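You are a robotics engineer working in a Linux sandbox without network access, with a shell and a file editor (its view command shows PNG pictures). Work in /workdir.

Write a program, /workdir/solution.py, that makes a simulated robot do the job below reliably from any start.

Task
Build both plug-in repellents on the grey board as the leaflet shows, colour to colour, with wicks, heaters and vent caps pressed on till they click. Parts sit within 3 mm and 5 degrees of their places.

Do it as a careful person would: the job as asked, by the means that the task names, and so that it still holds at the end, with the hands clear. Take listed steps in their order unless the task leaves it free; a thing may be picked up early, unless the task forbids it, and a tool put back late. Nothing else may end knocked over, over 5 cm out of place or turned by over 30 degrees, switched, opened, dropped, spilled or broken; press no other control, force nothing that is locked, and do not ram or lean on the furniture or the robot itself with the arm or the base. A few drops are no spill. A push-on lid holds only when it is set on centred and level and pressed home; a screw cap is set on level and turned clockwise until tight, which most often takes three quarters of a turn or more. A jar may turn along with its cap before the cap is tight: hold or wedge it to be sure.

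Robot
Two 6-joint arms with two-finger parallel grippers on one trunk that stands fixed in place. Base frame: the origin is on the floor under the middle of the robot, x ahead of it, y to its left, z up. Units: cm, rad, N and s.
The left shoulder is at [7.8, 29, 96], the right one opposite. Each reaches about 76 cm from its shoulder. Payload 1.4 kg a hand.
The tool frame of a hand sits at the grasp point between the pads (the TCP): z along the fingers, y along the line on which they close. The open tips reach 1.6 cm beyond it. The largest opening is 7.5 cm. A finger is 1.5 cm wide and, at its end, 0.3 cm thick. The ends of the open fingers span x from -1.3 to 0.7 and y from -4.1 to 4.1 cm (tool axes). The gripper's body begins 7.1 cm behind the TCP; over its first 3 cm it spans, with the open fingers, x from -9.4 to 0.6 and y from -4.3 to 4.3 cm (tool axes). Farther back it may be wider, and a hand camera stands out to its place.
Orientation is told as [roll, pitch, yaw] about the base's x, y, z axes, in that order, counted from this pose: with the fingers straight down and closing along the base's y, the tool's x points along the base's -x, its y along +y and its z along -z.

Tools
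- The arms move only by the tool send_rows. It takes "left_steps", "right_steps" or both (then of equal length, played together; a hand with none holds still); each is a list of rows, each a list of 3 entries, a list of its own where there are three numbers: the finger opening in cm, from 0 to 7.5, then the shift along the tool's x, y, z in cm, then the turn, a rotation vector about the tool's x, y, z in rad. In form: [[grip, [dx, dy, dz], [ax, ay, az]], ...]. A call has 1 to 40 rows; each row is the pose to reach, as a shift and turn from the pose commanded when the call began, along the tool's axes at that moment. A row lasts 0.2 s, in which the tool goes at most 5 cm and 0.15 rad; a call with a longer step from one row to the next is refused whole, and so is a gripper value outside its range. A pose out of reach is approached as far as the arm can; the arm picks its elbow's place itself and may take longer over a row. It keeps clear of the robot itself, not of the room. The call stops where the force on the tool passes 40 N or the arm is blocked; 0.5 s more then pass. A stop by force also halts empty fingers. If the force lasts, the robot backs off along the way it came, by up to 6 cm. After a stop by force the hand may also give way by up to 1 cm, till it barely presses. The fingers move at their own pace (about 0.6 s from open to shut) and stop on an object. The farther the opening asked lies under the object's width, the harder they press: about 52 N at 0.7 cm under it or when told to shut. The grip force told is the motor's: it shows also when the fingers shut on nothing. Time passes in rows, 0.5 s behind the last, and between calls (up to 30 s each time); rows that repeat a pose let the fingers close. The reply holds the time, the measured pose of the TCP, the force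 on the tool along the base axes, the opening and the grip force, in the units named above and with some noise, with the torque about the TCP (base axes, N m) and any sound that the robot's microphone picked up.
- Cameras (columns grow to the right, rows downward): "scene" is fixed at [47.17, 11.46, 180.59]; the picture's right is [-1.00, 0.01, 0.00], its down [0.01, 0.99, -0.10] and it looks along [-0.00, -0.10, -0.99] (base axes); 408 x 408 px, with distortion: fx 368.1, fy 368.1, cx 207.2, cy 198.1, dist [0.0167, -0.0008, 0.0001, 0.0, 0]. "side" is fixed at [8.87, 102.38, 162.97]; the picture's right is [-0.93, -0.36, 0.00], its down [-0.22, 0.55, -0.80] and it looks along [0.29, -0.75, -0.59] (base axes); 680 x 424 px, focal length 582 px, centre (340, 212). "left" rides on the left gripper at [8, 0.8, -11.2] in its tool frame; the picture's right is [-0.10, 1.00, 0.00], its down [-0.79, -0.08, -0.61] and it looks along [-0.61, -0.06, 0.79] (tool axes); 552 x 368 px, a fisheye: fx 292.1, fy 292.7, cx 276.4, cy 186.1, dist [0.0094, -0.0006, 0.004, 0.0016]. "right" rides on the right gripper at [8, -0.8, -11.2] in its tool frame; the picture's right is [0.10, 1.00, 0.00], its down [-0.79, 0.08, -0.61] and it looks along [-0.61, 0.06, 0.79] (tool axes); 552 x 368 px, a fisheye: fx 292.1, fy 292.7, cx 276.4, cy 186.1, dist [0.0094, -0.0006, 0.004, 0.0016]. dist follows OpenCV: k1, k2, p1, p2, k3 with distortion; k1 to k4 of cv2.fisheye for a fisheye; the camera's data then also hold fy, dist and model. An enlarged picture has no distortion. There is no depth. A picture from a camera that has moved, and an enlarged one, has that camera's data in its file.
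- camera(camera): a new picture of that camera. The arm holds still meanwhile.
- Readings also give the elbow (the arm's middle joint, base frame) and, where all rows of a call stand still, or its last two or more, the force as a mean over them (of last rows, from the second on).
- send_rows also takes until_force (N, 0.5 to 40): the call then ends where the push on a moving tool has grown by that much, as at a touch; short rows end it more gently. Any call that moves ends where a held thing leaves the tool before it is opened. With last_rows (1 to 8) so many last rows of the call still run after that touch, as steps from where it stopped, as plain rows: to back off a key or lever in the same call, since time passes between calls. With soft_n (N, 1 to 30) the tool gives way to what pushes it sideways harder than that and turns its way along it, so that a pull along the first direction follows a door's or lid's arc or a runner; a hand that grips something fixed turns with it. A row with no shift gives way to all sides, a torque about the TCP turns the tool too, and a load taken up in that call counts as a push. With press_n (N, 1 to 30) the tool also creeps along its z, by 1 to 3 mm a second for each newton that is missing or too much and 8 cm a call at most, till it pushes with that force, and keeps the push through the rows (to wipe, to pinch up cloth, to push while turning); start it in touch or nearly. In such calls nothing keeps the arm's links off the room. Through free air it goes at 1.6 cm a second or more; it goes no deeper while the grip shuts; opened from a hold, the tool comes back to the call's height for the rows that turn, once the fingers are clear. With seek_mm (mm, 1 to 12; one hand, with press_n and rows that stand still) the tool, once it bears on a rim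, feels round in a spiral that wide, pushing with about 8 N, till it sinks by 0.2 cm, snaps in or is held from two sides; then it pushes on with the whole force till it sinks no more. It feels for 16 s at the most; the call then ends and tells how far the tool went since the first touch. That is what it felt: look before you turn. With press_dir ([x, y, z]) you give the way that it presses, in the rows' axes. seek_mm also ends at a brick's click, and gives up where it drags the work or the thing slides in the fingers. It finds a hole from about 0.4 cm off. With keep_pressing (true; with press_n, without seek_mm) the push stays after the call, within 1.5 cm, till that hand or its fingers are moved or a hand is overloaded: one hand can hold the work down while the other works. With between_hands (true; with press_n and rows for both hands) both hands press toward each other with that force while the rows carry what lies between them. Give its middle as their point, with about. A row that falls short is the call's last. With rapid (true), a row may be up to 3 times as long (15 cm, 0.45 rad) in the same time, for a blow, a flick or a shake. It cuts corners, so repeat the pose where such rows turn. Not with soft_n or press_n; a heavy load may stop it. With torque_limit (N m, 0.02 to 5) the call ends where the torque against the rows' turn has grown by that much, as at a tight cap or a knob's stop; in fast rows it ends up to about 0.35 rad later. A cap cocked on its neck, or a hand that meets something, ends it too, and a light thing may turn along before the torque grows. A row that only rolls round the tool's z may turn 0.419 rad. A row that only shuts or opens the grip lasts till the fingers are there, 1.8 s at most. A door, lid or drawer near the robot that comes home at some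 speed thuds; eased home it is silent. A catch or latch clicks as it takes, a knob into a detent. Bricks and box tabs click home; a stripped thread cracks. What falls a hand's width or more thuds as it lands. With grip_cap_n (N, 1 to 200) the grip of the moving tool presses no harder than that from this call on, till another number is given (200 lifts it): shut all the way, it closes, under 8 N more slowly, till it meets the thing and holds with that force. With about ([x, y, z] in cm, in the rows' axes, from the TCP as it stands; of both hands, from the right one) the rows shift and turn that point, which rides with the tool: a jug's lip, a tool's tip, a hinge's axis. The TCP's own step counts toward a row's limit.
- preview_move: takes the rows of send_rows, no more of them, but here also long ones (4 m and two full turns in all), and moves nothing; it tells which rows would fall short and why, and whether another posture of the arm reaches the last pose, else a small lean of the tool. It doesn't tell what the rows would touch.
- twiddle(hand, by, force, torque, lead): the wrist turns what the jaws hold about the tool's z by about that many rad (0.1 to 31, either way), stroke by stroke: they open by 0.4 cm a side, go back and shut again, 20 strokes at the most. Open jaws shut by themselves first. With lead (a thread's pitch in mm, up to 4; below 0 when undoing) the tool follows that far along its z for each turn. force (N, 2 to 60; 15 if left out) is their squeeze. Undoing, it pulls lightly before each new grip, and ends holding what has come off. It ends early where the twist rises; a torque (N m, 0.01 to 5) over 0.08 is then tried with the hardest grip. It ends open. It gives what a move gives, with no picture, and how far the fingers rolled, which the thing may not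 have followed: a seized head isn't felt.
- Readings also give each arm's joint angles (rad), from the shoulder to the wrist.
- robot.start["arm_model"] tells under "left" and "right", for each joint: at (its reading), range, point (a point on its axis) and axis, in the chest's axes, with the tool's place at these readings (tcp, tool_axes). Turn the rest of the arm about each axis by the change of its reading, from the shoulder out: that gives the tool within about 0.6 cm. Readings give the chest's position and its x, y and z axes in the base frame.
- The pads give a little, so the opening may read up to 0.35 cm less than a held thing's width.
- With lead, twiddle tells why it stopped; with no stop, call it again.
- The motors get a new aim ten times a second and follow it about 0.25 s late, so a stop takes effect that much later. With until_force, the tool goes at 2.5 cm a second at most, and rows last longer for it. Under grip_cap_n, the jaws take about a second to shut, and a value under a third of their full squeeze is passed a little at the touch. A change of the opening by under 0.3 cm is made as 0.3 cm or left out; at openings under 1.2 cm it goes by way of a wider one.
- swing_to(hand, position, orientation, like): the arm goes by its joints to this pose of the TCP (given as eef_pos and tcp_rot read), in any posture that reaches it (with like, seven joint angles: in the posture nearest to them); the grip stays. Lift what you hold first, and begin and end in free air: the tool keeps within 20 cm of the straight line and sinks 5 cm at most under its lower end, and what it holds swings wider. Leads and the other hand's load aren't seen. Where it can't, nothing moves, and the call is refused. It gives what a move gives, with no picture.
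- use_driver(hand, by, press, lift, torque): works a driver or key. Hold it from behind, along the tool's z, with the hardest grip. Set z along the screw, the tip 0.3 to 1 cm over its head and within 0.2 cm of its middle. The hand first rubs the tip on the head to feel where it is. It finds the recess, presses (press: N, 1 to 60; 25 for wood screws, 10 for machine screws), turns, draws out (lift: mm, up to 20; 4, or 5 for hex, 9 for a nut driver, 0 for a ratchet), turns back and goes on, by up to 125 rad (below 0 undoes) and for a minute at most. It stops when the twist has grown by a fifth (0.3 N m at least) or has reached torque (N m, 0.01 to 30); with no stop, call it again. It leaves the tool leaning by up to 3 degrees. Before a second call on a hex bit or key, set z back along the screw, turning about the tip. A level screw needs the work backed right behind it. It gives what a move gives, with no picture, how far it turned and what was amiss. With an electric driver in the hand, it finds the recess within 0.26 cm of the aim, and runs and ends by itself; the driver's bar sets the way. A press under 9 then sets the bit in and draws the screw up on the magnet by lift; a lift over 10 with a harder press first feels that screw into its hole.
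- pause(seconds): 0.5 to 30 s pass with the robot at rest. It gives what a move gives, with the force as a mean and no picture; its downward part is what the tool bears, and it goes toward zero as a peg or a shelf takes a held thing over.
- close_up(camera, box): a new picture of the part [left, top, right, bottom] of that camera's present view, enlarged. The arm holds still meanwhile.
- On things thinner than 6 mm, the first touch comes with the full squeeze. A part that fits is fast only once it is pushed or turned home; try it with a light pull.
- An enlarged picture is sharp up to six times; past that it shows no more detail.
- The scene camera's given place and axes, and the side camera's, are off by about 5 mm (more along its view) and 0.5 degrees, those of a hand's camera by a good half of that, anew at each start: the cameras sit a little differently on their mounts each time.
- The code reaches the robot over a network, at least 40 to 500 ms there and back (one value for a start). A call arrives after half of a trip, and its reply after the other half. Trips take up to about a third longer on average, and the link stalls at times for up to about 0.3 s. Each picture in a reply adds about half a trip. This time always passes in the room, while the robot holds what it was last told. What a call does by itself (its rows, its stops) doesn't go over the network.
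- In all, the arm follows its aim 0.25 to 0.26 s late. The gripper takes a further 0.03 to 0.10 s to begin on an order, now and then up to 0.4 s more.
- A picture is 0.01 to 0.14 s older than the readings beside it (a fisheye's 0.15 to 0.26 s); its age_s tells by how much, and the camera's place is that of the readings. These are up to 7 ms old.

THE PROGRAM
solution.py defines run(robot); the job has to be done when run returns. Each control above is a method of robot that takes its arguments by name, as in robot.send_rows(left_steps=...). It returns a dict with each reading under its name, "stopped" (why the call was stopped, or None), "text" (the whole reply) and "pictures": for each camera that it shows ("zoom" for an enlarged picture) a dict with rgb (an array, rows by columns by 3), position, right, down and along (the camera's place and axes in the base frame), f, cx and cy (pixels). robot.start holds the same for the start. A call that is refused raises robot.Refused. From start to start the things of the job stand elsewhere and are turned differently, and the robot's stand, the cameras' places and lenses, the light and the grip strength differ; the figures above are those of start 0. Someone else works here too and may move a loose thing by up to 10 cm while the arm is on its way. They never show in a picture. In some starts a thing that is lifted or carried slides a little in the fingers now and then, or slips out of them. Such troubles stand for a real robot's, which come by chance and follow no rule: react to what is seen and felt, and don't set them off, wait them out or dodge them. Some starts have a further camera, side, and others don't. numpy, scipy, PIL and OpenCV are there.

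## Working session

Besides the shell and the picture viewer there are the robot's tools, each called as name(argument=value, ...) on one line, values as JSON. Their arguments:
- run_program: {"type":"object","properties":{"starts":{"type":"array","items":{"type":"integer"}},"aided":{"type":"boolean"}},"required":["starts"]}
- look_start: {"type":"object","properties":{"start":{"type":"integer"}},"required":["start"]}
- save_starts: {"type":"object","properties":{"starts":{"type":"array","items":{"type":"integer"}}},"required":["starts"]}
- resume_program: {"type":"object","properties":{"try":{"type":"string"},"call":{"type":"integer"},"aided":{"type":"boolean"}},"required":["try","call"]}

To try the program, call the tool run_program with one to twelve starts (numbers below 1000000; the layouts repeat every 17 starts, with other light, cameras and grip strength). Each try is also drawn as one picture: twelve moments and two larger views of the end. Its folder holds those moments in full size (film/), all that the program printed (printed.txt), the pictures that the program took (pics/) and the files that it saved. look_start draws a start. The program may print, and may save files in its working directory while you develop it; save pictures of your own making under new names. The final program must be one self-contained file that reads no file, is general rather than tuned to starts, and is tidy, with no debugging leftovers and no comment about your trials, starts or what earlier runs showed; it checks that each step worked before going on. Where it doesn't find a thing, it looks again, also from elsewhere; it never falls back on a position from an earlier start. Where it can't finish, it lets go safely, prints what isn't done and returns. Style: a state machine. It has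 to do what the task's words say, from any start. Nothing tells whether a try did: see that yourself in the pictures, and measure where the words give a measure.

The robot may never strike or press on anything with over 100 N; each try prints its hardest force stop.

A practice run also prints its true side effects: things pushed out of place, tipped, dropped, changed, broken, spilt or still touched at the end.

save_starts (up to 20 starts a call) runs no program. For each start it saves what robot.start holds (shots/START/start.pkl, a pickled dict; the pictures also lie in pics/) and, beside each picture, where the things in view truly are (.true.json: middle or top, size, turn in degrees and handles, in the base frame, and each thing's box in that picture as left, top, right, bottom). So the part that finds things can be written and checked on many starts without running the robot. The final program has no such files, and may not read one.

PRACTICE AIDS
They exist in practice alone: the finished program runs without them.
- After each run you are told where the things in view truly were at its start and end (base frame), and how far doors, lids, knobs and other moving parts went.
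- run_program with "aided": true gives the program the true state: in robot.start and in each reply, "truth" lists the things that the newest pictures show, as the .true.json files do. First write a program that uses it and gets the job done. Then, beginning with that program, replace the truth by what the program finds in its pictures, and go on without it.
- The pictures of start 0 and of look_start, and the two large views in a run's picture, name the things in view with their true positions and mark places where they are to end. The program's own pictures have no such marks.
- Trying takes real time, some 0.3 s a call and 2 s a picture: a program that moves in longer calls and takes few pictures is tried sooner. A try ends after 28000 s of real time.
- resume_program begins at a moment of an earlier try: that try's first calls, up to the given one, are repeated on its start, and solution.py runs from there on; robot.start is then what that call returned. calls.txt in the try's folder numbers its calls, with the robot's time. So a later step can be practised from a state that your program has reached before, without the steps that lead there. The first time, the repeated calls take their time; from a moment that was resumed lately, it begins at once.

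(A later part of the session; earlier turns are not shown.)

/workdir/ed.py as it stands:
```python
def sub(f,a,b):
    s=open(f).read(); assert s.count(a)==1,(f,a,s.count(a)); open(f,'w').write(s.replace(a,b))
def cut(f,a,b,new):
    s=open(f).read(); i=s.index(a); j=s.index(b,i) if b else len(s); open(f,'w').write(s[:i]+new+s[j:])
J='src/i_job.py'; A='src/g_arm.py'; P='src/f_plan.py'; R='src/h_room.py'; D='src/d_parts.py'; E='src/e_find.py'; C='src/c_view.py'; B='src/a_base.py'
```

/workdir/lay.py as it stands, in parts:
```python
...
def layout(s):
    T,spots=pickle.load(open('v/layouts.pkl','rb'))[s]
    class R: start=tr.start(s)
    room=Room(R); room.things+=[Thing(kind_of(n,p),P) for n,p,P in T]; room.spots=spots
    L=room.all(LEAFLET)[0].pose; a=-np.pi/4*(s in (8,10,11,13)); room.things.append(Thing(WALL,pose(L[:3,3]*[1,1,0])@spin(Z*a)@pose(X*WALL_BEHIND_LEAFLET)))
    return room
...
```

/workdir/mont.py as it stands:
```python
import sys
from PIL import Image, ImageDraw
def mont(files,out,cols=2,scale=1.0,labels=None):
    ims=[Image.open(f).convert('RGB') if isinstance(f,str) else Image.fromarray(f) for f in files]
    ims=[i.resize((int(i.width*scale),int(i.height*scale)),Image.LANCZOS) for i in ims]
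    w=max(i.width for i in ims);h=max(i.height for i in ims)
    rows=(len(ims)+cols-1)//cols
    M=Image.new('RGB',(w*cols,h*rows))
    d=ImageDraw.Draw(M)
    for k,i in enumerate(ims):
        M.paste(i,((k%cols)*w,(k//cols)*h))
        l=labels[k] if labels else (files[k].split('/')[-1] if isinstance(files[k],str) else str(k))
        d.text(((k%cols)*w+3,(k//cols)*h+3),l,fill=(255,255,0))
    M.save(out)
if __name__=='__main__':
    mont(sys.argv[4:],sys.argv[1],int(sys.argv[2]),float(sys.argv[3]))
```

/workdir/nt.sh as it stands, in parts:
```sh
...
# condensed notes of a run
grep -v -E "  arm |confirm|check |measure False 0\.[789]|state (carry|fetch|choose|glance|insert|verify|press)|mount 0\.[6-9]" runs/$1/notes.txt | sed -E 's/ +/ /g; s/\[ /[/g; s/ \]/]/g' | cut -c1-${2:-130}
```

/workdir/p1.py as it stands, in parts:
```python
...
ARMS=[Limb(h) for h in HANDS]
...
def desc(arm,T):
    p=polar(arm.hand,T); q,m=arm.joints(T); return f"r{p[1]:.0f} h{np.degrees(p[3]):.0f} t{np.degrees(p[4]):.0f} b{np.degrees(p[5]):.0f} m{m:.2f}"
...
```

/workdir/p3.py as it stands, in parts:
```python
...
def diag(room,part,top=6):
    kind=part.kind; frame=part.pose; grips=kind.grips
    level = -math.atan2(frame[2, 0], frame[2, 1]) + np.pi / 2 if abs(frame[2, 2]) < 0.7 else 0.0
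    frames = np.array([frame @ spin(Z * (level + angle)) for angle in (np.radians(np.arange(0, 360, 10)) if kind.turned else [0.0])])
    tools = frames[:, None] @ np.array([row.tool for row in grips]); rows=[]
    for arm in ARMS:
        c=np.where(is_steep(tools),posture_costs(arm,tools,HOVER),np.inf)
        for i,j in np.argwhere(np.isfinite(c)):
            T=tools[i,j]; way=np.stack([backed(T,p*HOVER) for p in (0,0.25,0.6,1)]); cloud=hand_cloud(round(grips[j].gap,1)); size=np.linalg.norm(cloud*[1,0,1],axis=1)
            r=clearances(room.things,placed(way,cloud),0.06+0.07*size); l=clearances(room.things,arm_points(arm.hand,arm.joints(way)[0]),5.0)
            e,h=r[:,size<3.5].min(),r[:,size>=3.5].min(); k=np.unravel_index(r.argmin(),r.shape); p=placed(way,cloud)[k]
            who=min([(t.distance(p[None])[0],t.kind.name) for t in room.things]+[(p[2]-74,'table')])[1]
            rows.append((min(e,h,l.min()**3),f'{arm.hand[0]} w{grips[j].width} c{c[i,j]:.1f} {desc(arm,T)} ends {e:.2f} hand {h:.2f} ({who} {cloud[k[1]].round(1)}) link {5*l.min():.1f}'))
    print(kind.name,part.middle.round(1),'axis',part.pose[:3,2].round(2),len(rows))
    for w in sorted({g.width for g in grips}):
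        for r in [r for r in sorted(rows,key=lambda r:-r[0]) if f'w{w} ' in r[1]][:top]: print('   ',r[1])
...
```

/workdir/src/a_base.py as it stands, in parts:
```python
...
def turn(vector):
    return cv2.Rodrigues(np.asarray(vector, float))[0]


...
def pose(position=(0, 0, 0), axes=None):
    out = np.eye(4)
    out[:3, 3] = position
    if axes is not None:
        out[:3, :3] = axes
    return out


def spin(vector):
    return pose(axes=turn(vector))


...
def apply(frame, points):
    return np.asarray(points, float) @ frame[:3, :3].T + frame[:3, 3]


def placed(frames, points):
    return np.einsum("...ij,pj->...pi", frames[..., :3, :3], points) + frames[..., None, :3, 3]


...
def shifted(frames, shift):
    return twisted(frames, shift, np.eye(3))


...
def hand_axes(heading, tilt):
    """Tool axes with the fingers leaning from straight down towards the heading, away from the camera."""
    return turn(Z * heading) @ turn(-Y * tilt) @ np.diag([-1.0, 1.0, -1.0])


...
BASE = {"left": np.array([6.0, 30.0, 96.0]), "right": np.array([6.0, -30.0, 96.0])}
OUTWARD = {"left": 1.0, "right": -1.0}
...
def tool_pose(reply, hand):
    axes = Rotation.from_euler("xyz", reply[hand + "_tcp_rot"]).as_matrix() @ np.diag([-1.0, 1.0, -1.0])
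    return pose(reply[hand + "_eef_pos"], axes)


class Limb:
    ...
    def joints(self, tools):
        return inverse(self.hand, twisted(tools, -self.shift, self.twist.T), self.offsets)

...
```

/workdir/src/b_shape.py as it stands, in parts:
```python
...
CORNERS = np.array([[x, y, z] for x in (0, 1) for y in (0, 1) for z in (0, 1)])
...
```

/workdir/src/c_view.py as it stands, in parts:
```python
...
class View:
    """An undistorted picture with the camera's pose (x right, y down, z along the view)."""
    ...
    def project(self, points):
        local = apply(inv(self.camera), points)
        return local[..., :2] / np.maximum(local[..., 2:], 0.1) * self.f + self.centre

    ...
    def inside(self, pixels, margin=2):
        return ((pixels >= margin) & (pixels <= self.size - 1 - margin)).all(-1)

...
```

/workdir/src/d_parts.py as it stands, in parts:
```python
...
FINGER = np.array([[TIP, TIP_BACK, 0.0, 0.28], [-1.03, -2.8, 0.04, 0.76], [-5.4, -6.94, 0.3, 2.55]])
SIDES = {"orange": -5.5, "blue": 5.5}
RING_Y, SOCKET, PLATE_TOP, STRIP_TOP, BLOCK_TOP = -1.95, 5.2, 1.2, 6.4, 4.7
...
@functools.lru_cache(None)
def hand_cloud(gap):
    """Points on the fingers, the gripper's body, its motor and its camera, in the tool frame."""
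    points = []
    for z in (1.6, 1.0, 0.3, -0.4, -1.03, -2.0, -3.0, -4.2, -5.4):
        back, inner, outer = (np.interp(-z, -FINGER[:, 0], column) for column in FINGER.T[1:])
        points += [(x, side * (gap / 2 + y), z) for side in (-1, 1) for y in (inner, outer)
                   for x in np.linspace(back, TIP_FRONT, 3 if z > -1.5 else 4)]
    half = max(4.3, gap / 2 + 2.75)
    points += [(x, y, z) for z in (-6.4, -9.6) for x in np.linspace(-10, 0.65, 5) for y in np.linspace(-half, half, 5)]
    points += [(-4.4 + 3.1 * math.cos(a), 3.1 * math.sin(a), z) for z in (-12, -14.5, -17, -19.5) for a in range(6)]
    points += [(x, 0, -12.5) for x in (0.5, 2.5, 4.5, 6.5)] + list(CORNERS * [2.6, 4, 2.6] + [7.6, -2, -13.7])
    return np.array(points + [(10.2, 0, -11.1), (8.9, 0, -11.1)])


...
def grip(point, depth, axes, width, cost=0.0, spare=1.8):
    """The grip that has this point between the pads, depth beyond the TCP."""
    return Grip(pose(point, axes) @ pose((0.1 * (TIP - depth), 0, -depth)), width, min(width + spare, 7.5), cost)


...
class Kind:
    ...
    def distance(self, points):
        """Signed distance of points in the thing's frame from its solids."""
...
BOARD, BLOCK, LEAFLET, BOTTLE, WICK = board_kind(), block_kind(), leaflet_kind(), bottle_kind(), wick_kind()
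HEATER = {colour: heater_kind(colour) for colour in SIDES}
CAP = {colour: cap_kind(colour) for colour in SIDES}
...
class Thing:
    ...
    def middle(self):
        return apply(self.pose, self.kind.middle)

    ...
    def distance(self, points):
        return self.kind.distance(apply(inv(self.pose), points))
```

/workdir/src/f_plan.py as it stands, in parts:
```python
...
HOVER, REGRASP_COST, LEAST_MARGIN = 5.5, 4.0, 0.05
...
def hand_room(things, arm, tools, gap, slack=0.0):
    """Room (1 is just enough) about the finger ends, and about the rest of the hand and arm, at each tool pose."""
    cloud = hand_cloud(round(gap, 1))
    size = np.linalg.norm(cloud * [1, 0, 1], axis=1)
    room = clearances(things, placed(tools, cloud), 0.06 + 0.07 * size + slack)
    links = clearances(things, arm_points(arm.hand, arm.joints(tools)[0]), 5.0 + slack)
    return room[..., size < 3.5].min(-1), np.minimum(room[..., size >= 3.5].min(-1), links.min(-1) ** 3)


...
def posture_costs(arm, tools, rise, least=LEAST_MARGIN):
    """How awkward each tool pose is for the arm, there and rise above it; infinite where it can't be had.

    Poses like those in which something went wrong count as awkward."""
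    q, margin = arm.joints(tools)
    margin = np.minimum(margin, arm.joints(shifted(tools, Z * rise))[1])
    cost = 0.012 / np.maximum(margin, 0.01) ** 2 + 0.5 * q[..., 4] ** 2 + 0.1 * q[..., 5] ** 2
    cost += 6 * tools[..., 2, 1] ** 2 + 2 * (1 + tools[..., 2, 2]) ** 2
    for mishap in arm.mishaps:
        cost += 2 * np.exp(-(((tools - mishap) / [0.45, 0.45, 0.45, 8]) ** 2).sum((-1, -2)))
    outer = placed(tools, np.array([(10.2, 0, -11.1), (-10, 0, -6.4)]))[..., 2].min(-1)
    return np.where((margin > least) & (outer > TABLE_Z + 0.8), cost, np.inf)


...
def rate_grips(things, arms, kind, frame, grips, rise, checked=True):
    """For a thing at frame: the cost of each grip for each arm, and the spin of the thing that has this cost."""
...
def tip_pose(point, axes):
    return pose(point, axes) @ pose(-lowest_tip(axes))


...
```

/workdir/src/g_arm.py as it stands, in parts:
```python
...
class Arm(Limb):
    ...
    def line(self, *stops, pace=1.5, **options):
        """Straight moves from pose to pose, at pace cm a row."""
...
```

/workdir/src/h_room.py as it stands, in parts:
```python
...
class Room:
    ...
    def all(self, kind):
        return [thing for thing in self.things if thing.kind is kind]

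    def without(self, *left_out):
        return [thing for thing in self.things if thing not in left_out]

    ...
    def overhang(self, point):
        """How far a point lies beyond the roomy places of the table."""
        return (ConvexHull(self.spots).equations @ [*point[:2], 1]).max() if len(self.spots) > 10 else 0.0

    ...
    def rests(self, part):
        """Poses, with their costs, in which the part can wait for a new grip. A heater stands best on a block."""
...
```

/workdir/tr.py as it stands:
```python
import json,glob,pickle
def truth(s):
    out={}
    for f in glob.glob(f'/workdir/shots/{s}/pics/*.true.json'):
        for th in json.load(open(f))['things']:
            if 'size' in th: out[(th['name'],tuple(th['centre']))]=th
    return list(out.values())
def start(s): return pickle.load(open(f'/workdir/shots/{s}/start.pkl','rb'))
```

```bash
cd /workdir; for s in 59 44 47 28; do echo == $s; grep -v -E "confirm|check |state" runs/023_start$s/notes.txt | sed -E 's/ +/ /g; s/\[ /[/g; s/ \]/]/g' | cut -c1-190 | tail -32; done; tail -12 runs/023_start44/log.txt | cut -c1-260
```

```text
== 59
[14 10s 88] drag left 4.3 [75.14 42.78 74.85] [-7.52 -2.74 0.]
[16 38s 111] mount 0.95 [-0.14 -0.02 0.02]
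[17 38s 114] sight cap [0.93] [0.78 0.72 -0.87] [0.32 1.84 0.03]
[17 38s 114] arm left [-0.99 -0.68 0.78] [-0.32 -1.84 -0.] q [0.15 1.18 0.96 0.09 0.13 0.89] [-1.59 0.42 -0.35]
[19 40s 120] sight cap [0.9] [-0.04 0.3 0.03] [-0.01 0.02 0.01]
[19 40s 120] arm left [-0.94 -0.97 0.74] [-0.31 -1.86 0.01] q [0.15 1.34 0.69 0.23 0.13 0.9] [-1.71 0.44 -0.38]
[24 48s 140] on top [0.63 0.15 0.66] [-0.94 -0.2 1.87]
[25 53s 158] dragged [-5.72 -2.26 -0.64] [1.9 0.8 4.] None
[29 61s 184] after [('cap', array([68.86, 40.85, 74.85]))]
== 44
[14 9s 75] drag left 6.2 [76.38 30.45 74.85] [-8.43 7.07 0.]
[16 31s 94] mount 0.99 [0.47 -0.02 -0.21]
[17 31s 96] sight cap [0.87] [0.21 0.57 0.33] [-1.9 -0.36 0.01]
[17 31s 96] arm left [-0.18 -0.72 -0.28] [1.9 0.36 -0.] q [0.16 1.2 1.07 -0.01 0.28 -1.34] [0.46 -0.65 1.59]
[19 32s 100] sight cap [0.84] [-0.02 0.06 0.04] [-0.01 0.03 0.]
[19 32s 100] arm left [-0.15 -0.8 -0.33] [1.91 0.29 0.04] q [0.17 1.27 0.97 0. 0.32 -1.36] [0.47 -0.64 1.63]
[21 34s 105] sight cap [0.86] [0. 0.1 -0.01] [0. 0.15 0.]
[21 34s 105] arm left [-0.17 -0.89 -0.32] [1.9 0.14 0.02] q [0.18 1.28 0.94 0.04 0.32 -1.36] [0.36 -0.59 1.65]
[27 41s 124] on top [0.48 0.03 -0.09] [-2.38 -0.32 2.21]
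[28 46s 139] dragged [-7.5 6.47 -1.94] [3.4 -2.4 2.6] None
[32 52s 159] after [('cap', array([76.39, 30.54, 74.85]))]
== 47
[14 10s 90] drag left 37.0 [80.89 33.44 74.85] [-10.72 9. 0.]
[14 10s 90] TROUBLE the left arm has no clear way
[15 10s 94] after [('cap', array([80.89, 33.44, 74.85]))]
== 28
[46 76s 256] arm right [1.04 -0.89 -1.43] [-6.67 1.64 3.28] q [0.8 0.86 1.13 0.37 0.41 0.52] [4.38 0.96 -3.56]
[46 76s 256] measure False 0.91
[46 76s 256] held [-0.03 0.05 0.23] [-0.35 0.97 0.62]
[46 76s 256] align [0.34 0.78 6.33] 0.85
[48 79s 270] sight board [0.73] [0.12 -0.13 -0.04] [-0.15 0.03 -0.21]
[48 79s 270] arm right [0.92 -0.76 -1.38] [-6.5 1.66 3.51] q [0.79 0.94 1.16 0.27 0.41 0.52] [4.29 0.9 -3.57]
[48 79s 271] measure False 0.88
[48 79s 271] held [0.05 0.01 0.] [-0.13 1.48 0.3]
[48 79s 271] align [0.15 0.27 1.9] 0.31
[50 80s 281] sight board [0.73] [-0.07 0.11 0.09] [0.02 -0.02 0.12]
[50 80s 281] arm right [1. -0.86 -1.49] [-6.57 1.68 3.31] q [0.79 0.94 1.18 0.23 0.42 0.5] [4.34 0.91 -3.55]
[50 80s 281] measure False 0.83
[50 80s 281] held [-0. -0. 0.01] [-0.04 -0.03 0.1]
[50 80s 281] align [-0.19 -0.04 1.59] 0.2
[51 83s 294] lowered True [0.37 0.04 1.22] [0.3 0.6 -1.1]
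[52 101s 398] sought [0.46 0.33 -0.11] [-3.35 -1.58 7.8] None
[55 103s 412] sight board [0.75] [0.12 -0.1 0.11] [-0.08 0.02 -0.36]
[55 103s 412] arm right [0.93 -0.75 -1.61] [-6.58 1.64 3.61] q [0.8 0.94 1.17 0.24 0.45 0.51] [4.28 0.78 -3.63]
[55 103s 412] measure False 0.91
[55 103s 412] seated [0.03 -0.14 0.01] [0.69 -1.63 0.] 0.15
[56 103s 416] drag left 18.4 [77.96 21.73 75.15] [-9.82 9.98 0.]
[59 118s 454] sight wick [0.0, 0.0] [0. 0. 0.] [0. 0. 0.]
[59 118s 454] TROUBLE the wick is not where it was
[63 126s 476] after [('wick', array([77.96, 21.73, 75.15])), ('wick', array([27.52, 2.95, 75.15]))]
[63 126s 482] drag right 3.4 [27.52 2.95 75.15] [-3.79 -4.65 0.]
[65 139s 511] sight wick [0.86, 0.51] [-0.31 0.48 -0.12] [-2.49 2.05 0.08]
[65 139s 511] arm right [1.28 -1.87 -0.53] [-2.25 -1.37 5.23] q [1.02 0.57 1.68 0.72 -0.02 0.11] [3.57 0.81 -3.98]
[67 141s 518] sight wick [0.86] [-0.25 0.09 -0.06] [-0.07 0.07 0.36]
[67 141s 518] arm right [1.53 -1.97 -0.39] [-2.04 -1.3 5.3] q [1.02 0.68 1.58 0.77 -0.03 0.13] [3.59 0.88 -3.95]
[70 146s 528] on top [0.02 0.02 -0.09] [-0.49 -0.22 2.48]
[71 150s 545] dragged [-3.73 -4.65 -0.69] [-0.6 1.1 -0.9] None
[75 158s 571] after [('wick', array([77.96, 21.73, 75.15])), ('wick', array([27.76, 3.08, 75.15]))]
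[15 30.8] l n27 g3.0 [ 32.52 -66.46  16.7 ] [ 0.95  0.57 -0.05] {} -> [72.37 31.91 79.72] q[-0.16  1.2   0.    1.06 -0.01  1.29  1.34] F[0.  0.1 0.2] gap 3.04 0.1 {}
[18 32.5] l n1 g3.0 [-0.76  0.06  1.02] [ 0.01  0.03 -0.03] {} -> [73.33 32.42 79.14] q[-0.18  1.27  0.    0.96  0.01  1.24  1.36] F[-1.9 -0.3  1.2] gap 3.04 0.0 {}
[20 33.8] l n1 g3.0 [-0.11  0.13 -0.05] [-0.01 -0.   -0.01] {} -> [73.35 32.58 79.14] q[-0.18  1.28  0.    0.94  0.04  1.24  1.36] F[-2.1 -1.5  0.8] gap 3.04 0.0 {}
[22 35.0] l n1 g3.0 [-0.04  0.13 -0.04] [-0.   -0.    0.01] {} -> [73.25 32.59 79.03] q[-0.18  1.28  0.    0.94  0.04  1.25  1.36] F[-0.1  0.3 -0.2] gap 3.04 0.0 {}
[23 36.2] l n2 g0.0 [ 0.01 -1.59  1.79] [ 0.   -0.01  0.01] {} -> [75.35 31.94 79.06] q[-0.16  1.41  0.    0.67  0.18  1.26  1.37] F[ 2.5  0.4 -1.3] gap 0.0 35.7 {}
[24 37.1] l n1 g0.0 [-0.25  0.95  0.97] [ 0.  0. -0.] {} -> [75.63 32.13 77.93] q[-0.16  1.45  0.    0.62  0.18  1.27  1.37] F[0.7 0.6 0.4] gap 0.0 35.4 {}
[25 38.0] l n1 g0.0 [0.03 0.2  0.1 ] [ 0.  0. -0.] {} -> [75.73 32.06 77.75] q[-0.16  1.47  0.    0.61  0.18  1.27  1.37] F[-2.8 -1.2  1. ] gap 0.0 34.9 {}
[26 38.9] l n1 g0.0 [-0.01  0.12 -0.1 ] [-0.  0. -0.] {} -> [75.51 32.14 77.39] q[-0.16  1.46  0.    0.62  0.17  1.26  1.37] F[-1.4 -0.6  0.2] gap 0.0 35.4 {}
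[27 40.8] l n6 g0.0 [-0.  0. -0.] [ 0. -0.  0.] {'press_n': 4, 'press_dir': [-0.03, 0.8, 0.6]} -> [76.05 32.13 77.13] q[-0.16  1.5   0.    0.58  0.14  1.26  1.38] F[-2.38 -0.32  2.21] gap 0.0 35.0 {}
[28 45.5] l n20 g0.0 [-5.23  5.49 -7.97] [ 0. -0.  0.] {'press_n': 4, 'press_dir': [-0.03, 0.81, 0.58]} -> [68.07 38.59 75.28] q[-0.32  1.23  0.    1.27 -0.28  1.1   1.28] F[ 3.4 -2.4  2.6] gap 0.0 34.9 {}
[29 46.8] l n3 g0.0 [ 0.13 -3.36 -2.17] [-0.  0. -0.] {} -> [67.29 38.99 77.51] q[-0.32  1.14  0.    1.3  -0.14  1.13  1.27] F[-0.7 -1.  -1.3] gap 0.0 34.8 {}
[30 52.5] l n25 g0.0 [  1.3   11.62 -69.67] [-0.94 -0.61  0.07] {} -> [  5.85  51.45 110.43] q[-1.58 -0.4   0.    1.66  1.36  1.57  0.  ] F[0.2 0.6 0.6] gap 0.0 35.1 {}
```

```bash
cd /workdir
cat > p4.py <<'E'
from p1 import *
room=layout(13); arm=ARMS[0]; cap=room.all(CAP['orange'])[0]
others=[t for t in room.things if t.kind.name in ('block','board','leaflet','wall','robot')]
pt=cap.middle*[1,1,0]+Z*75.5; bearing=math.atan2(*(pt-BASE['left'])[1::-1])
for r in range(-110,111,10):
    par=[(h,t) for h in range(-30,31,3) for t in np.arange(40,78,1.0)]
    tools=np.array([tip_pose(pt,hand_axes(bearing+np.radians(h),np.radians(t))@turn(Z*np.radians(r))) for h,t in par])
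    m=arm.joints(tools)[1]; e,h=hand_room(others,arm,tools,0.0); m[np.minimum(e,h)<0.9]=-9; i=m.argmax(); T=tools[i]
    print(r,par[i],desc(arm,T),'xz %.2f yz %.2f'%(T[2,0],T[2,1]))
room=layout(11); B=room.board
for b,c in zip(room.all(BOTTLE),SIDES): b.pose=B.pose@pose((SIDES[c],RING_Y,PLATE_TOP))
w=room.all(WICK)[0]; blk=room.all(BLOCK)[0]; ht=room.all(HEATER['orange'])[0]; b0,h0=blk.pose,ht.pose
for d in (0,2,3.5):
  sh=d*b0[:3,0]*np.sign(b0[:3,0]@(blk.middle-w.middle)); blk.pose,ht.pose=shifted(b0,sh),shifted(h0,sh)
  for skew in (0,15,25,35):
    rows=[]
    for z in (0.7,1.2):
      for pitch in np.radians(np.arange(20,65,2.5)):
        for bank in np.radians(np.arange(-40,41,5)):
          for sg in (-1,1):
            ax=w.pose[:3,2]; hd=math.atan2(ax[1],ax[0])+sg*np.radians(skew); u=np.array([math.cos(hd),math.sin(hd),0])
            g=grip(apply(w.pose,Z*z),1.2,turn(u*bank)@hand_axes(hd,pitch),0.7,0,1.0+skew/30); rows.append((g.tool,z,np.degrees(pitch),np.degrees(bank),sg,g.gap))
    tools=np.array([r[0] for r in rows]); c=posture_costs(arm,tools,3.0,0.0); e,h=hand_room(room.things,arm,tools,rows[0][5]); c=c+10*np.maximum(1-np.minimum(e,h),0)
    print('shift',d,'skew',skew)
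    for i in np.argsort(c)[:2]: print('    ',np.round(rows[i][1:],1),desc(arm,tools[i]),'c%.1f e%.2f h%.2f'%(c[i],e[i],h[i]))
E
python3 p4.py
```

```text
-110 (12, np.float64(52.0)) r74 h115 t-16 b-50 m-0.00 xz 0.27 yz -0.74
-100 (12, np.float64(59.0)) r74 h108 t-9 b-59 m0.10 xz 0.15 yz -0.84
-90 (15, np.float64(63.0)) r73 h105 t-0 b-63 m0.17 xz -0.00 yz -0.89
-80 (18, np.float64(56.0)) r73 h102 t8 b-56 m0.01 xz -0.14 yz -0.82
-70 (18, np.float64(50.0)) r74 h95 t15 b-48 m-0.20 xz -0.26 yz -0.72
-60 (18, np.float64(46.0)) r74 h86 t21 b-42 m-0.38 xz -0.36 yz -0.62
-50 (15, np.float64(42.0)) r74 h73 t25 b-35 m-0.58 xz -0.43 yz -0.51
-40 (-30, np.float64(58.0)) r74 h27 t41 b-46 m-0.58 xz -0.65 yz -0.55
-30 (-24, np.float64(55.0)) r74 h21 t45 b-36 m-0.52 xz -0.71 yz -0.41
-20 (-18, np.float64(54.0)) r74 h14 t49 b-25 m-0.44 xz -0.76 yz -0.28
-10 (-12, np.float64(54.0)) r74 h5 t53 b-13 m-0.37 xz -0.80 yz -0.14
0 (-6, np.float64(54.0)) r74 h-6 t54 b0 m-0.32 xz -0.81 yz 0.00
10 (-3, np.float64(54.0)) r74 h-20 t53 b13 m-0.31 xz -0.80 yz 0.14
20 (-6, np.float64(54.0)) r74 h-38 t49 b25 m-0.29 xz -0.76 yz 0.28
30 (-9, np.float64(55.0)) r74 h-54 t45 b36 m-0.24 xz -0.71 yz 0.41
40 (-12, np.float64(58.0)) r74 h-70 t41 b46 m-0.12 xz -0.65 yz 0.55
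50 (-12, np.float64(61.0)) r73 h-80 t34 b54 m-0.00 xz -0.56 yz 0.67
60 (-15, np.float64(65.0)) r73 h-91 t27 b62 m0.11 xz -0.45 yz 0.78
70 (-6, np.float64(62.0)) r73 h-86 t18 b60 m0.06 xz -0.30 yz 0.83
80 (0, np.float64(55.0)) r73 h-84 t8 b55 m-0.10 xz -0.14 yz 0.81
90 (6, np.float64(49.0)) r74 h-83 t-0 b49 m-0.29 xz -0.00 yz 0.75
100 (-21, np.float64(44.0)) r74 h-119 t-7 b44 m-0.27 xz 0.12 yz 0.68
110 (-30, np.float64(49.0)) r74 h-134 t-15 b47 m-0.28 xz 0.26 yz 0.71
shift 0 skew 0
     [ 0.7 50.  20.  -1.   1.7] r69 h-63 t46 b30 m0.08 c27.4 e0.54 h-1.44
     [ 0.7 50.  20.   1.   1.7] r69 h-63 t46 b30 m0.08 c27.4 e0.54 h-1.44
shift 0 skew 15
     [ 0.7 50.  30.  -1.   2.2] r69 h-87 t42 b42 m0.14 c25.9 e-0.86 h-1.31
     [ 1.2 50.  30.  -1.   2.2] r69 h-86 t42 b42 m0.10 c26.4 e-0.86 h-1.31
shift 0 skew 25
     [ 0.7 45.  35.  -1.   2.5] r69 h-96 t35 b45 m0.10 c30.6 e-1.69 h-1.54
     [ 0.7 47.5 35.  -1.   2.5] r69 h-98 t37 b46 m0.10 c30.9 e-1.71 h-1.02
shift 0 skew 35
     [ 0.7 50.   5.   1.   2.9] r69 h-11 t50 b8 m0.04 c34.3 e1.64 h-1.53
     [ 0.7 50.  10.   1.   2.9] r69 h-17 t49 b15 m0.05 c35.1 e0.85 h-2.01
shift 2 skew 0
     [ 0.7 50.  20.  -1.   1.7] r69 h-63 t46 b30 m0.08 c8.2 e0.54 h0.47
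     [ 0.7 50.  20.   1.   1.7] r69 h-63 t46 b30 m0.08 c8.2 e0.54 h0.47
shift 2 skew 15
     [ 0.7 50.  15.   1.   2.2] r69 h-43 t48 b23 m0.09 c8.5 e0.60 h0.36
     [ 1.2 50.  15.   1.   2.2] r69 h-43 t48 b23 m0.05 c10.5 e0.60 h0.43
shift 2 skew 25
     [ 0.7 50.  10.   1.   2.5] r69 h-27 t49 b15 m0.06 c13.8 e1.04 h-0.01
     [ 0.7 50.  15.   1.   2.5] r69 h-33 t48 b23 m0.10 c20.4 e0.39 h-0.86
shift 2 skew 35
     [ 0.7 50.  15.   1.   2.9] r69 h-23 t48 b23 m0.06 c27.5 e0.10 h-1.37
     [ 0.7 50.  10.   1.   2.9] r69 h-17 t49 b15 m0.05 c27.9 e0.85 h-1.28
shift 3.5 skew 0
     [ 0.7 50.  20.  -1.   1.7] r69 h-63 t46 b30 m0.08 c8.2 e0.54 h0.47
     [ 0.7 50.  20.   1.   1.7] r69 h-63 t46 b30 m0.08 c8.2 e0.54 h0.47
shift 3.5 skew 15
     [ 0.7 50.  15.   1.   2.2] r69 h-43 t48 b23 m0.09 c6.1 e0.60 h0.62
     [ 1.2 50.  15.   1.   2.2] r69 h-43 t48 b23 m0.05 c8.8 e0.60 h0.62
shift 3.5 skew 25
     [ 0.7 50.  15.   1.   2.5] r69 h-33 t48 b23 m0.10 c8.0 e0.39 h0.38
     [ 0.7 50.  10.   1.   2.5] r69 h-27 t49 b15 m0.06 c9.2 e1.04 h0.45
shift 3.5 skew 35
     [ 0.7 50.  15.   1.   2.9] r69 h-23 t48 b23 m0.06 c27.5 e0.10 h-1.37
     [ 0.7 50.  10.   1.   2.9] r69 h-17 t49 b15 m0.05 c27.9 e0.85 h-1.28
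```

```bash
cd /workdir && cat > m3.py <<'E'
from dv import *
fs=[]
for s,c,h in ((10,'scene','right'),(13,'scene','right'),(0,'side','left'),(1,'side','left'),(2,'side','left'),(4,'side','left'),(6,'side','left'),(0,'scene','right')):
    S=tr.start(s)
    if c not in S['pictures']: continue
    v=View(S['pictures'][c]); cam=View(S['pictures'][h]).camera; T=tool_pose(S,h)
    p=v.project(cam[:3,3]); k=10; x0,y0=int(p[0])-27,int(p[1])-27
    if not v.inside(p,5): continue
    im=cv2.warpAffine(np.uint8(255*(v.rgb/255)**0.55),np.float32([[k,0,-k*x0],[0,k,-k*y0]]),(540,540),flags=cv2.INTER_CUBIC)
    for F,pts,col in ((cam,CORNERS*[2.4,2.4,2.4]+[-1.2,-1.2,-2.7],(0,255,0)),(T,CORNERS*[2.6,4,2.6]+[7.6,-2,-13.7],(255,0,0))):
        q=(v.project(apply(F,pts))-[x0,y0])*k
        for i in range(8):
            for b in (1,2,4):
                if not i&b: cv2.line(im,tuple(q[i].astype(int)),tuple(q[i+b].astype(int)),col,1,cv2.LINE_AA)
    f=f'v/cam_{s}_{c}.png'; cv2.imwrite(f,im[...,::-1]); fs.append(f)
os.system('python3 mont.py v/m.png 3 1 '+' '.join(fs))
E
python3 m3.py
```

```text
(no output)
```

View /workdir/v/m.png

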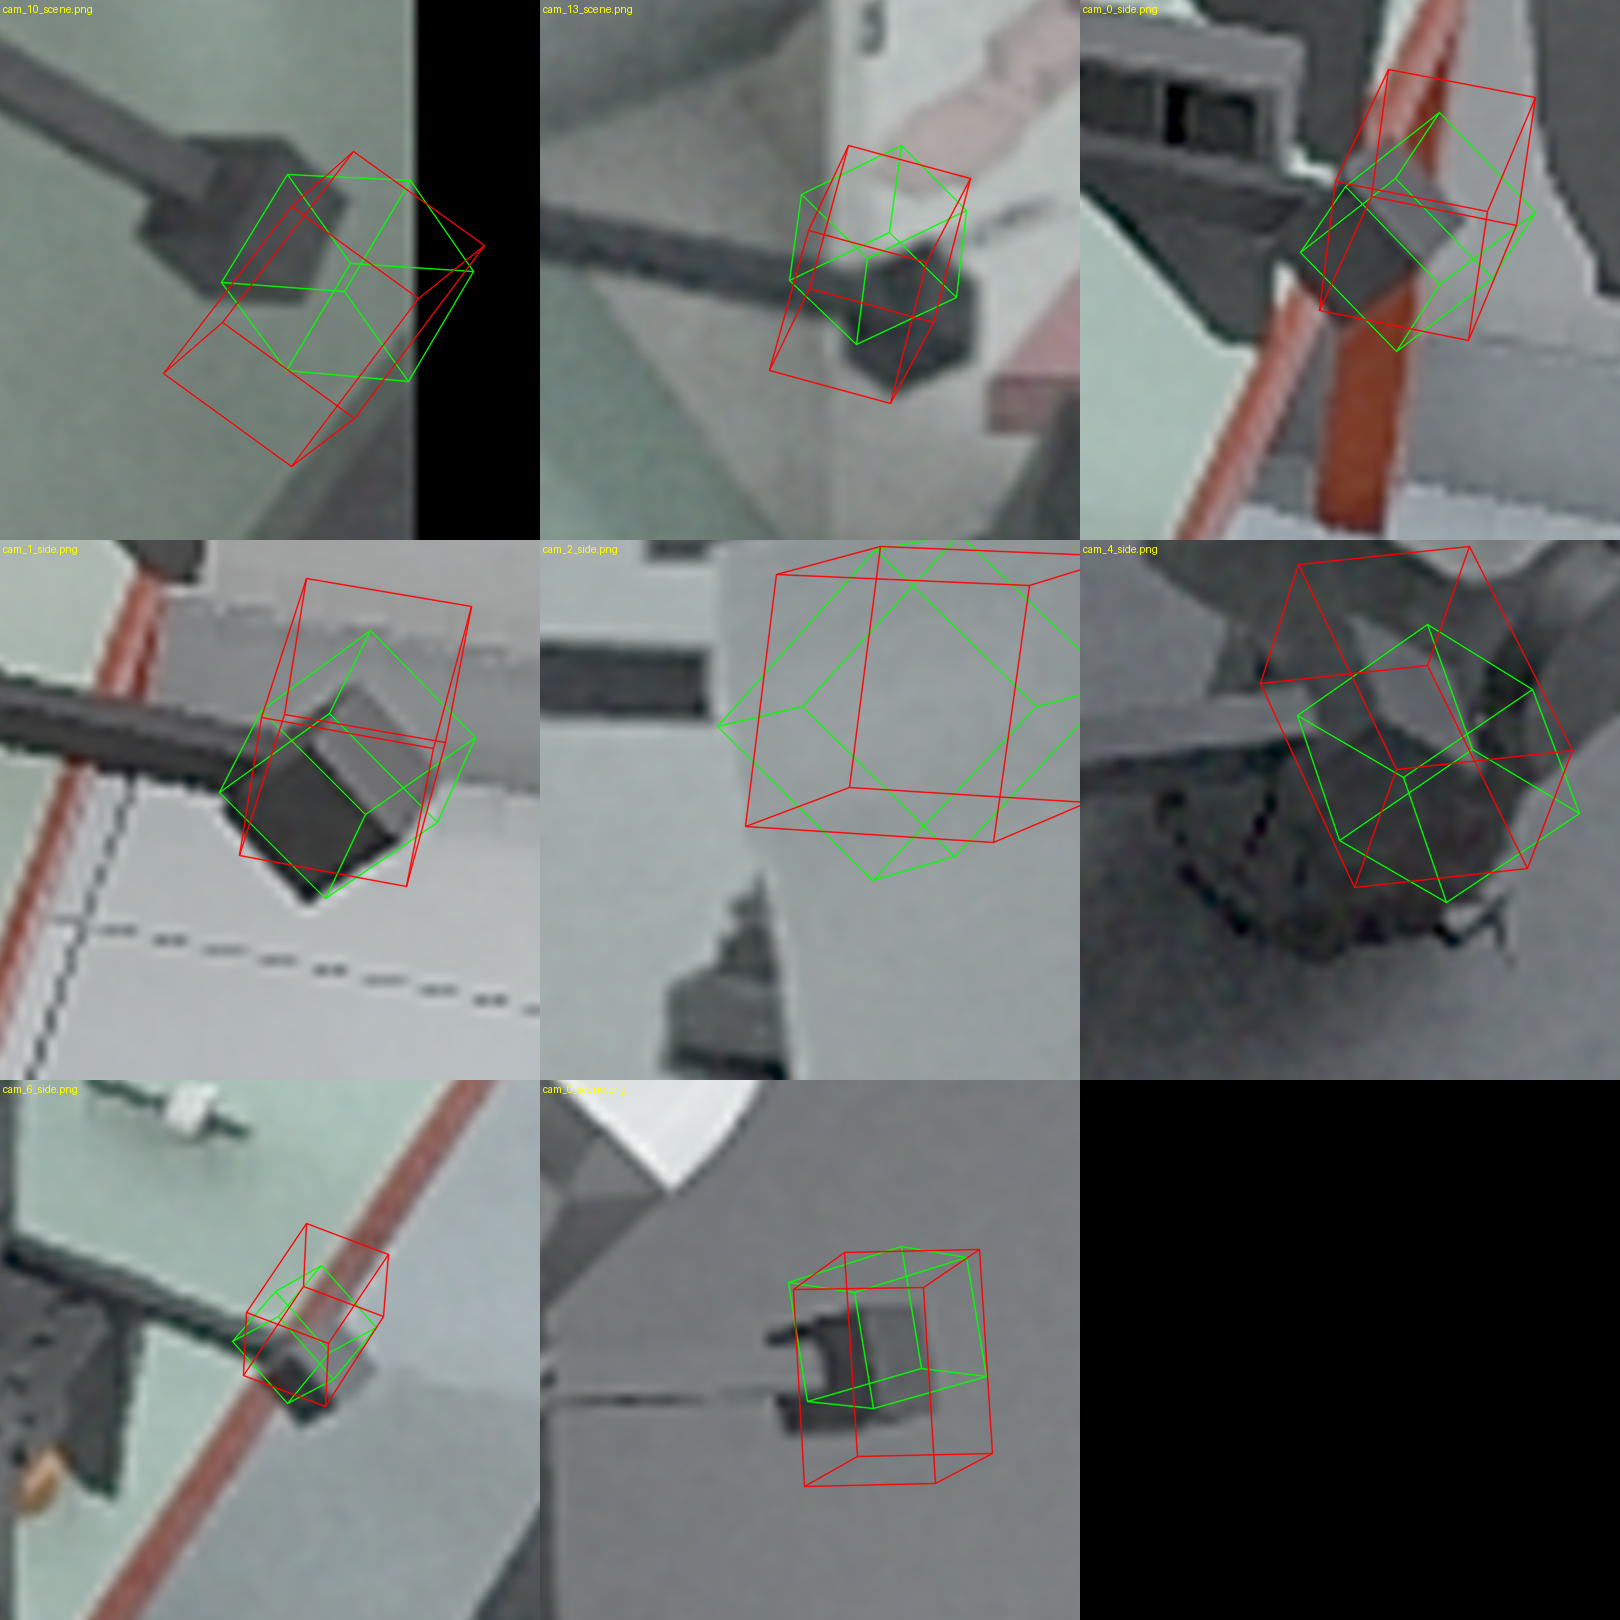

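```bash
cd /workdir && python3 - <<'E'
from ed import *
sub(D,'def hand_cloud(gap):','def hand_cloud(gap, outward=0.0):')
sub(D,'''    points += [(x, 0, -12.5) for x in (0.5, 2.5, 4.5, 6.5)] + list(CORNERS * [2.6, 4, 2.6] + [7.6, -2, -13.7])
    return np.array(points + [(10.2, 0, -11.1), (8.9, 0, -11.1)])
''','''    points += [(x, 0.1 * outward * x, -12.2) for x in (0.5, 2.5, 4.5, 6.5)]
    camera = pose(HAND_CAMERA + 0.9 * outward * Y) @ spin(-0.66 * Y) @ spin(0.1 * outward * Z)
    return np.vstack([points, apply(camera, 2.2 * (CORNERS - 0.5))])
''')
sub(D,'SIDES = {"orange"','HAND_CAMERA = np.array([8.85, 0.0, -12.3])\nSIDES = {"orange"')
sub(P,"cloud = hand_cloud(round(gap, 1))","cloud = hand_cloud(round(gap, 1), OUTWARD[arm.hand])")
sub(P,'''    outer = placed(tools, np.array([(10.2, 0, -11.1), (-10, 0, -6.4)]))[..., 2].min(-1)
''','''    outer = (placed(tools, np.array([HAND_CAMERA, (-10, 0, -6.4)]))[..., 2] - [1.0, 0.0]).min(-1)
''')
sub('p3.py','hand_cloud(round(grips[j].gap,1))','hand_cloud(round(grips[j].gap,1),OUTWARD[arm.hand])')
E
cat > p6.py <<'E'
from p1 import *
rng=np.random.default_rng(0); name=sys.argv[1]; N=int(sys.argv[2]); tot=0; bad=[]; tight=0
for s in range(17):
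    room=layout(s); B=room.board
    for b,c in zip(room.all(BOTTLE),SIDES): b.pose=B.pose@pose((SIDES[c],RING_Y,PLATE_TOP))
    for k in range(N):
        part=(room.all(WICK) if name=='wick' else [t for t in room.things if t.kind.name==name])[k%2]; p0=part.pose; others=room.without(part)
        while 1:
            a=rng.uniform(); c=a*apply(p0,part.kind.middle)[:2]+(1-a)*B.middle[:2]+rng.normal(0,6,2); rest=part.kind.rests[rng.integers(len(part.kind.rests))]
            T=spin(Z*rng.uniform(0,7))@rest; T=shifted(T,np.r_[c-apply(T,part.kind.middle)[:2],74]); pts=apply(T,part.kind.cloud)
            if min(t.distance(pts).min() for t in others)>0.05 and room.overhang(np.r_[c,0])<4 and min(np.linalg.norm(c-b[:2]) for b in BASE.values())<70: break
        part.pose=T; cost=rate_grips(room.things,ARMS,part.kind,T,part.kind.grips,HOVER)[0].min(); tot+=1; tight+=8<cost<99
        if not np.isfinite(cost):
            b=min(BASE.values(),key=lambda b:np.linalg.norm(c-b[:2])); d=c-b[:2]; near=sorted((round(t.distance(pts).min(),1),t.kind.name) for t in others)[:2]
            bad.append(s); print(s,c.round(0),'r%.0f'%np.linalg.norm(d),'axis %.0f'%np.degrees(math.remainder(math.atan2(T[1,2],T[0,2])-math.atan2(d[1],d[0]),2*np.pi)),'up %.0f'%T[2,2],[(float(a),b) for a,b in near],flush=True)
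        part.pose=p0
print(tot,'tight',tight,'none',len(bad))
E
time python3 p6.py wick 14
```

```text
10 [64. 12.] r61 axis 110 up 0 [(0.3, 'board'), (4.7, 'leaflet')]
14 [72. 31.] r66 axis -103 up 0 [(0.2, 'leaflet'), (6.6, 'cap')]
238 tight 2 none 2
real	0m51.231s
user	0m59.472s
sys	0m1.477s
```

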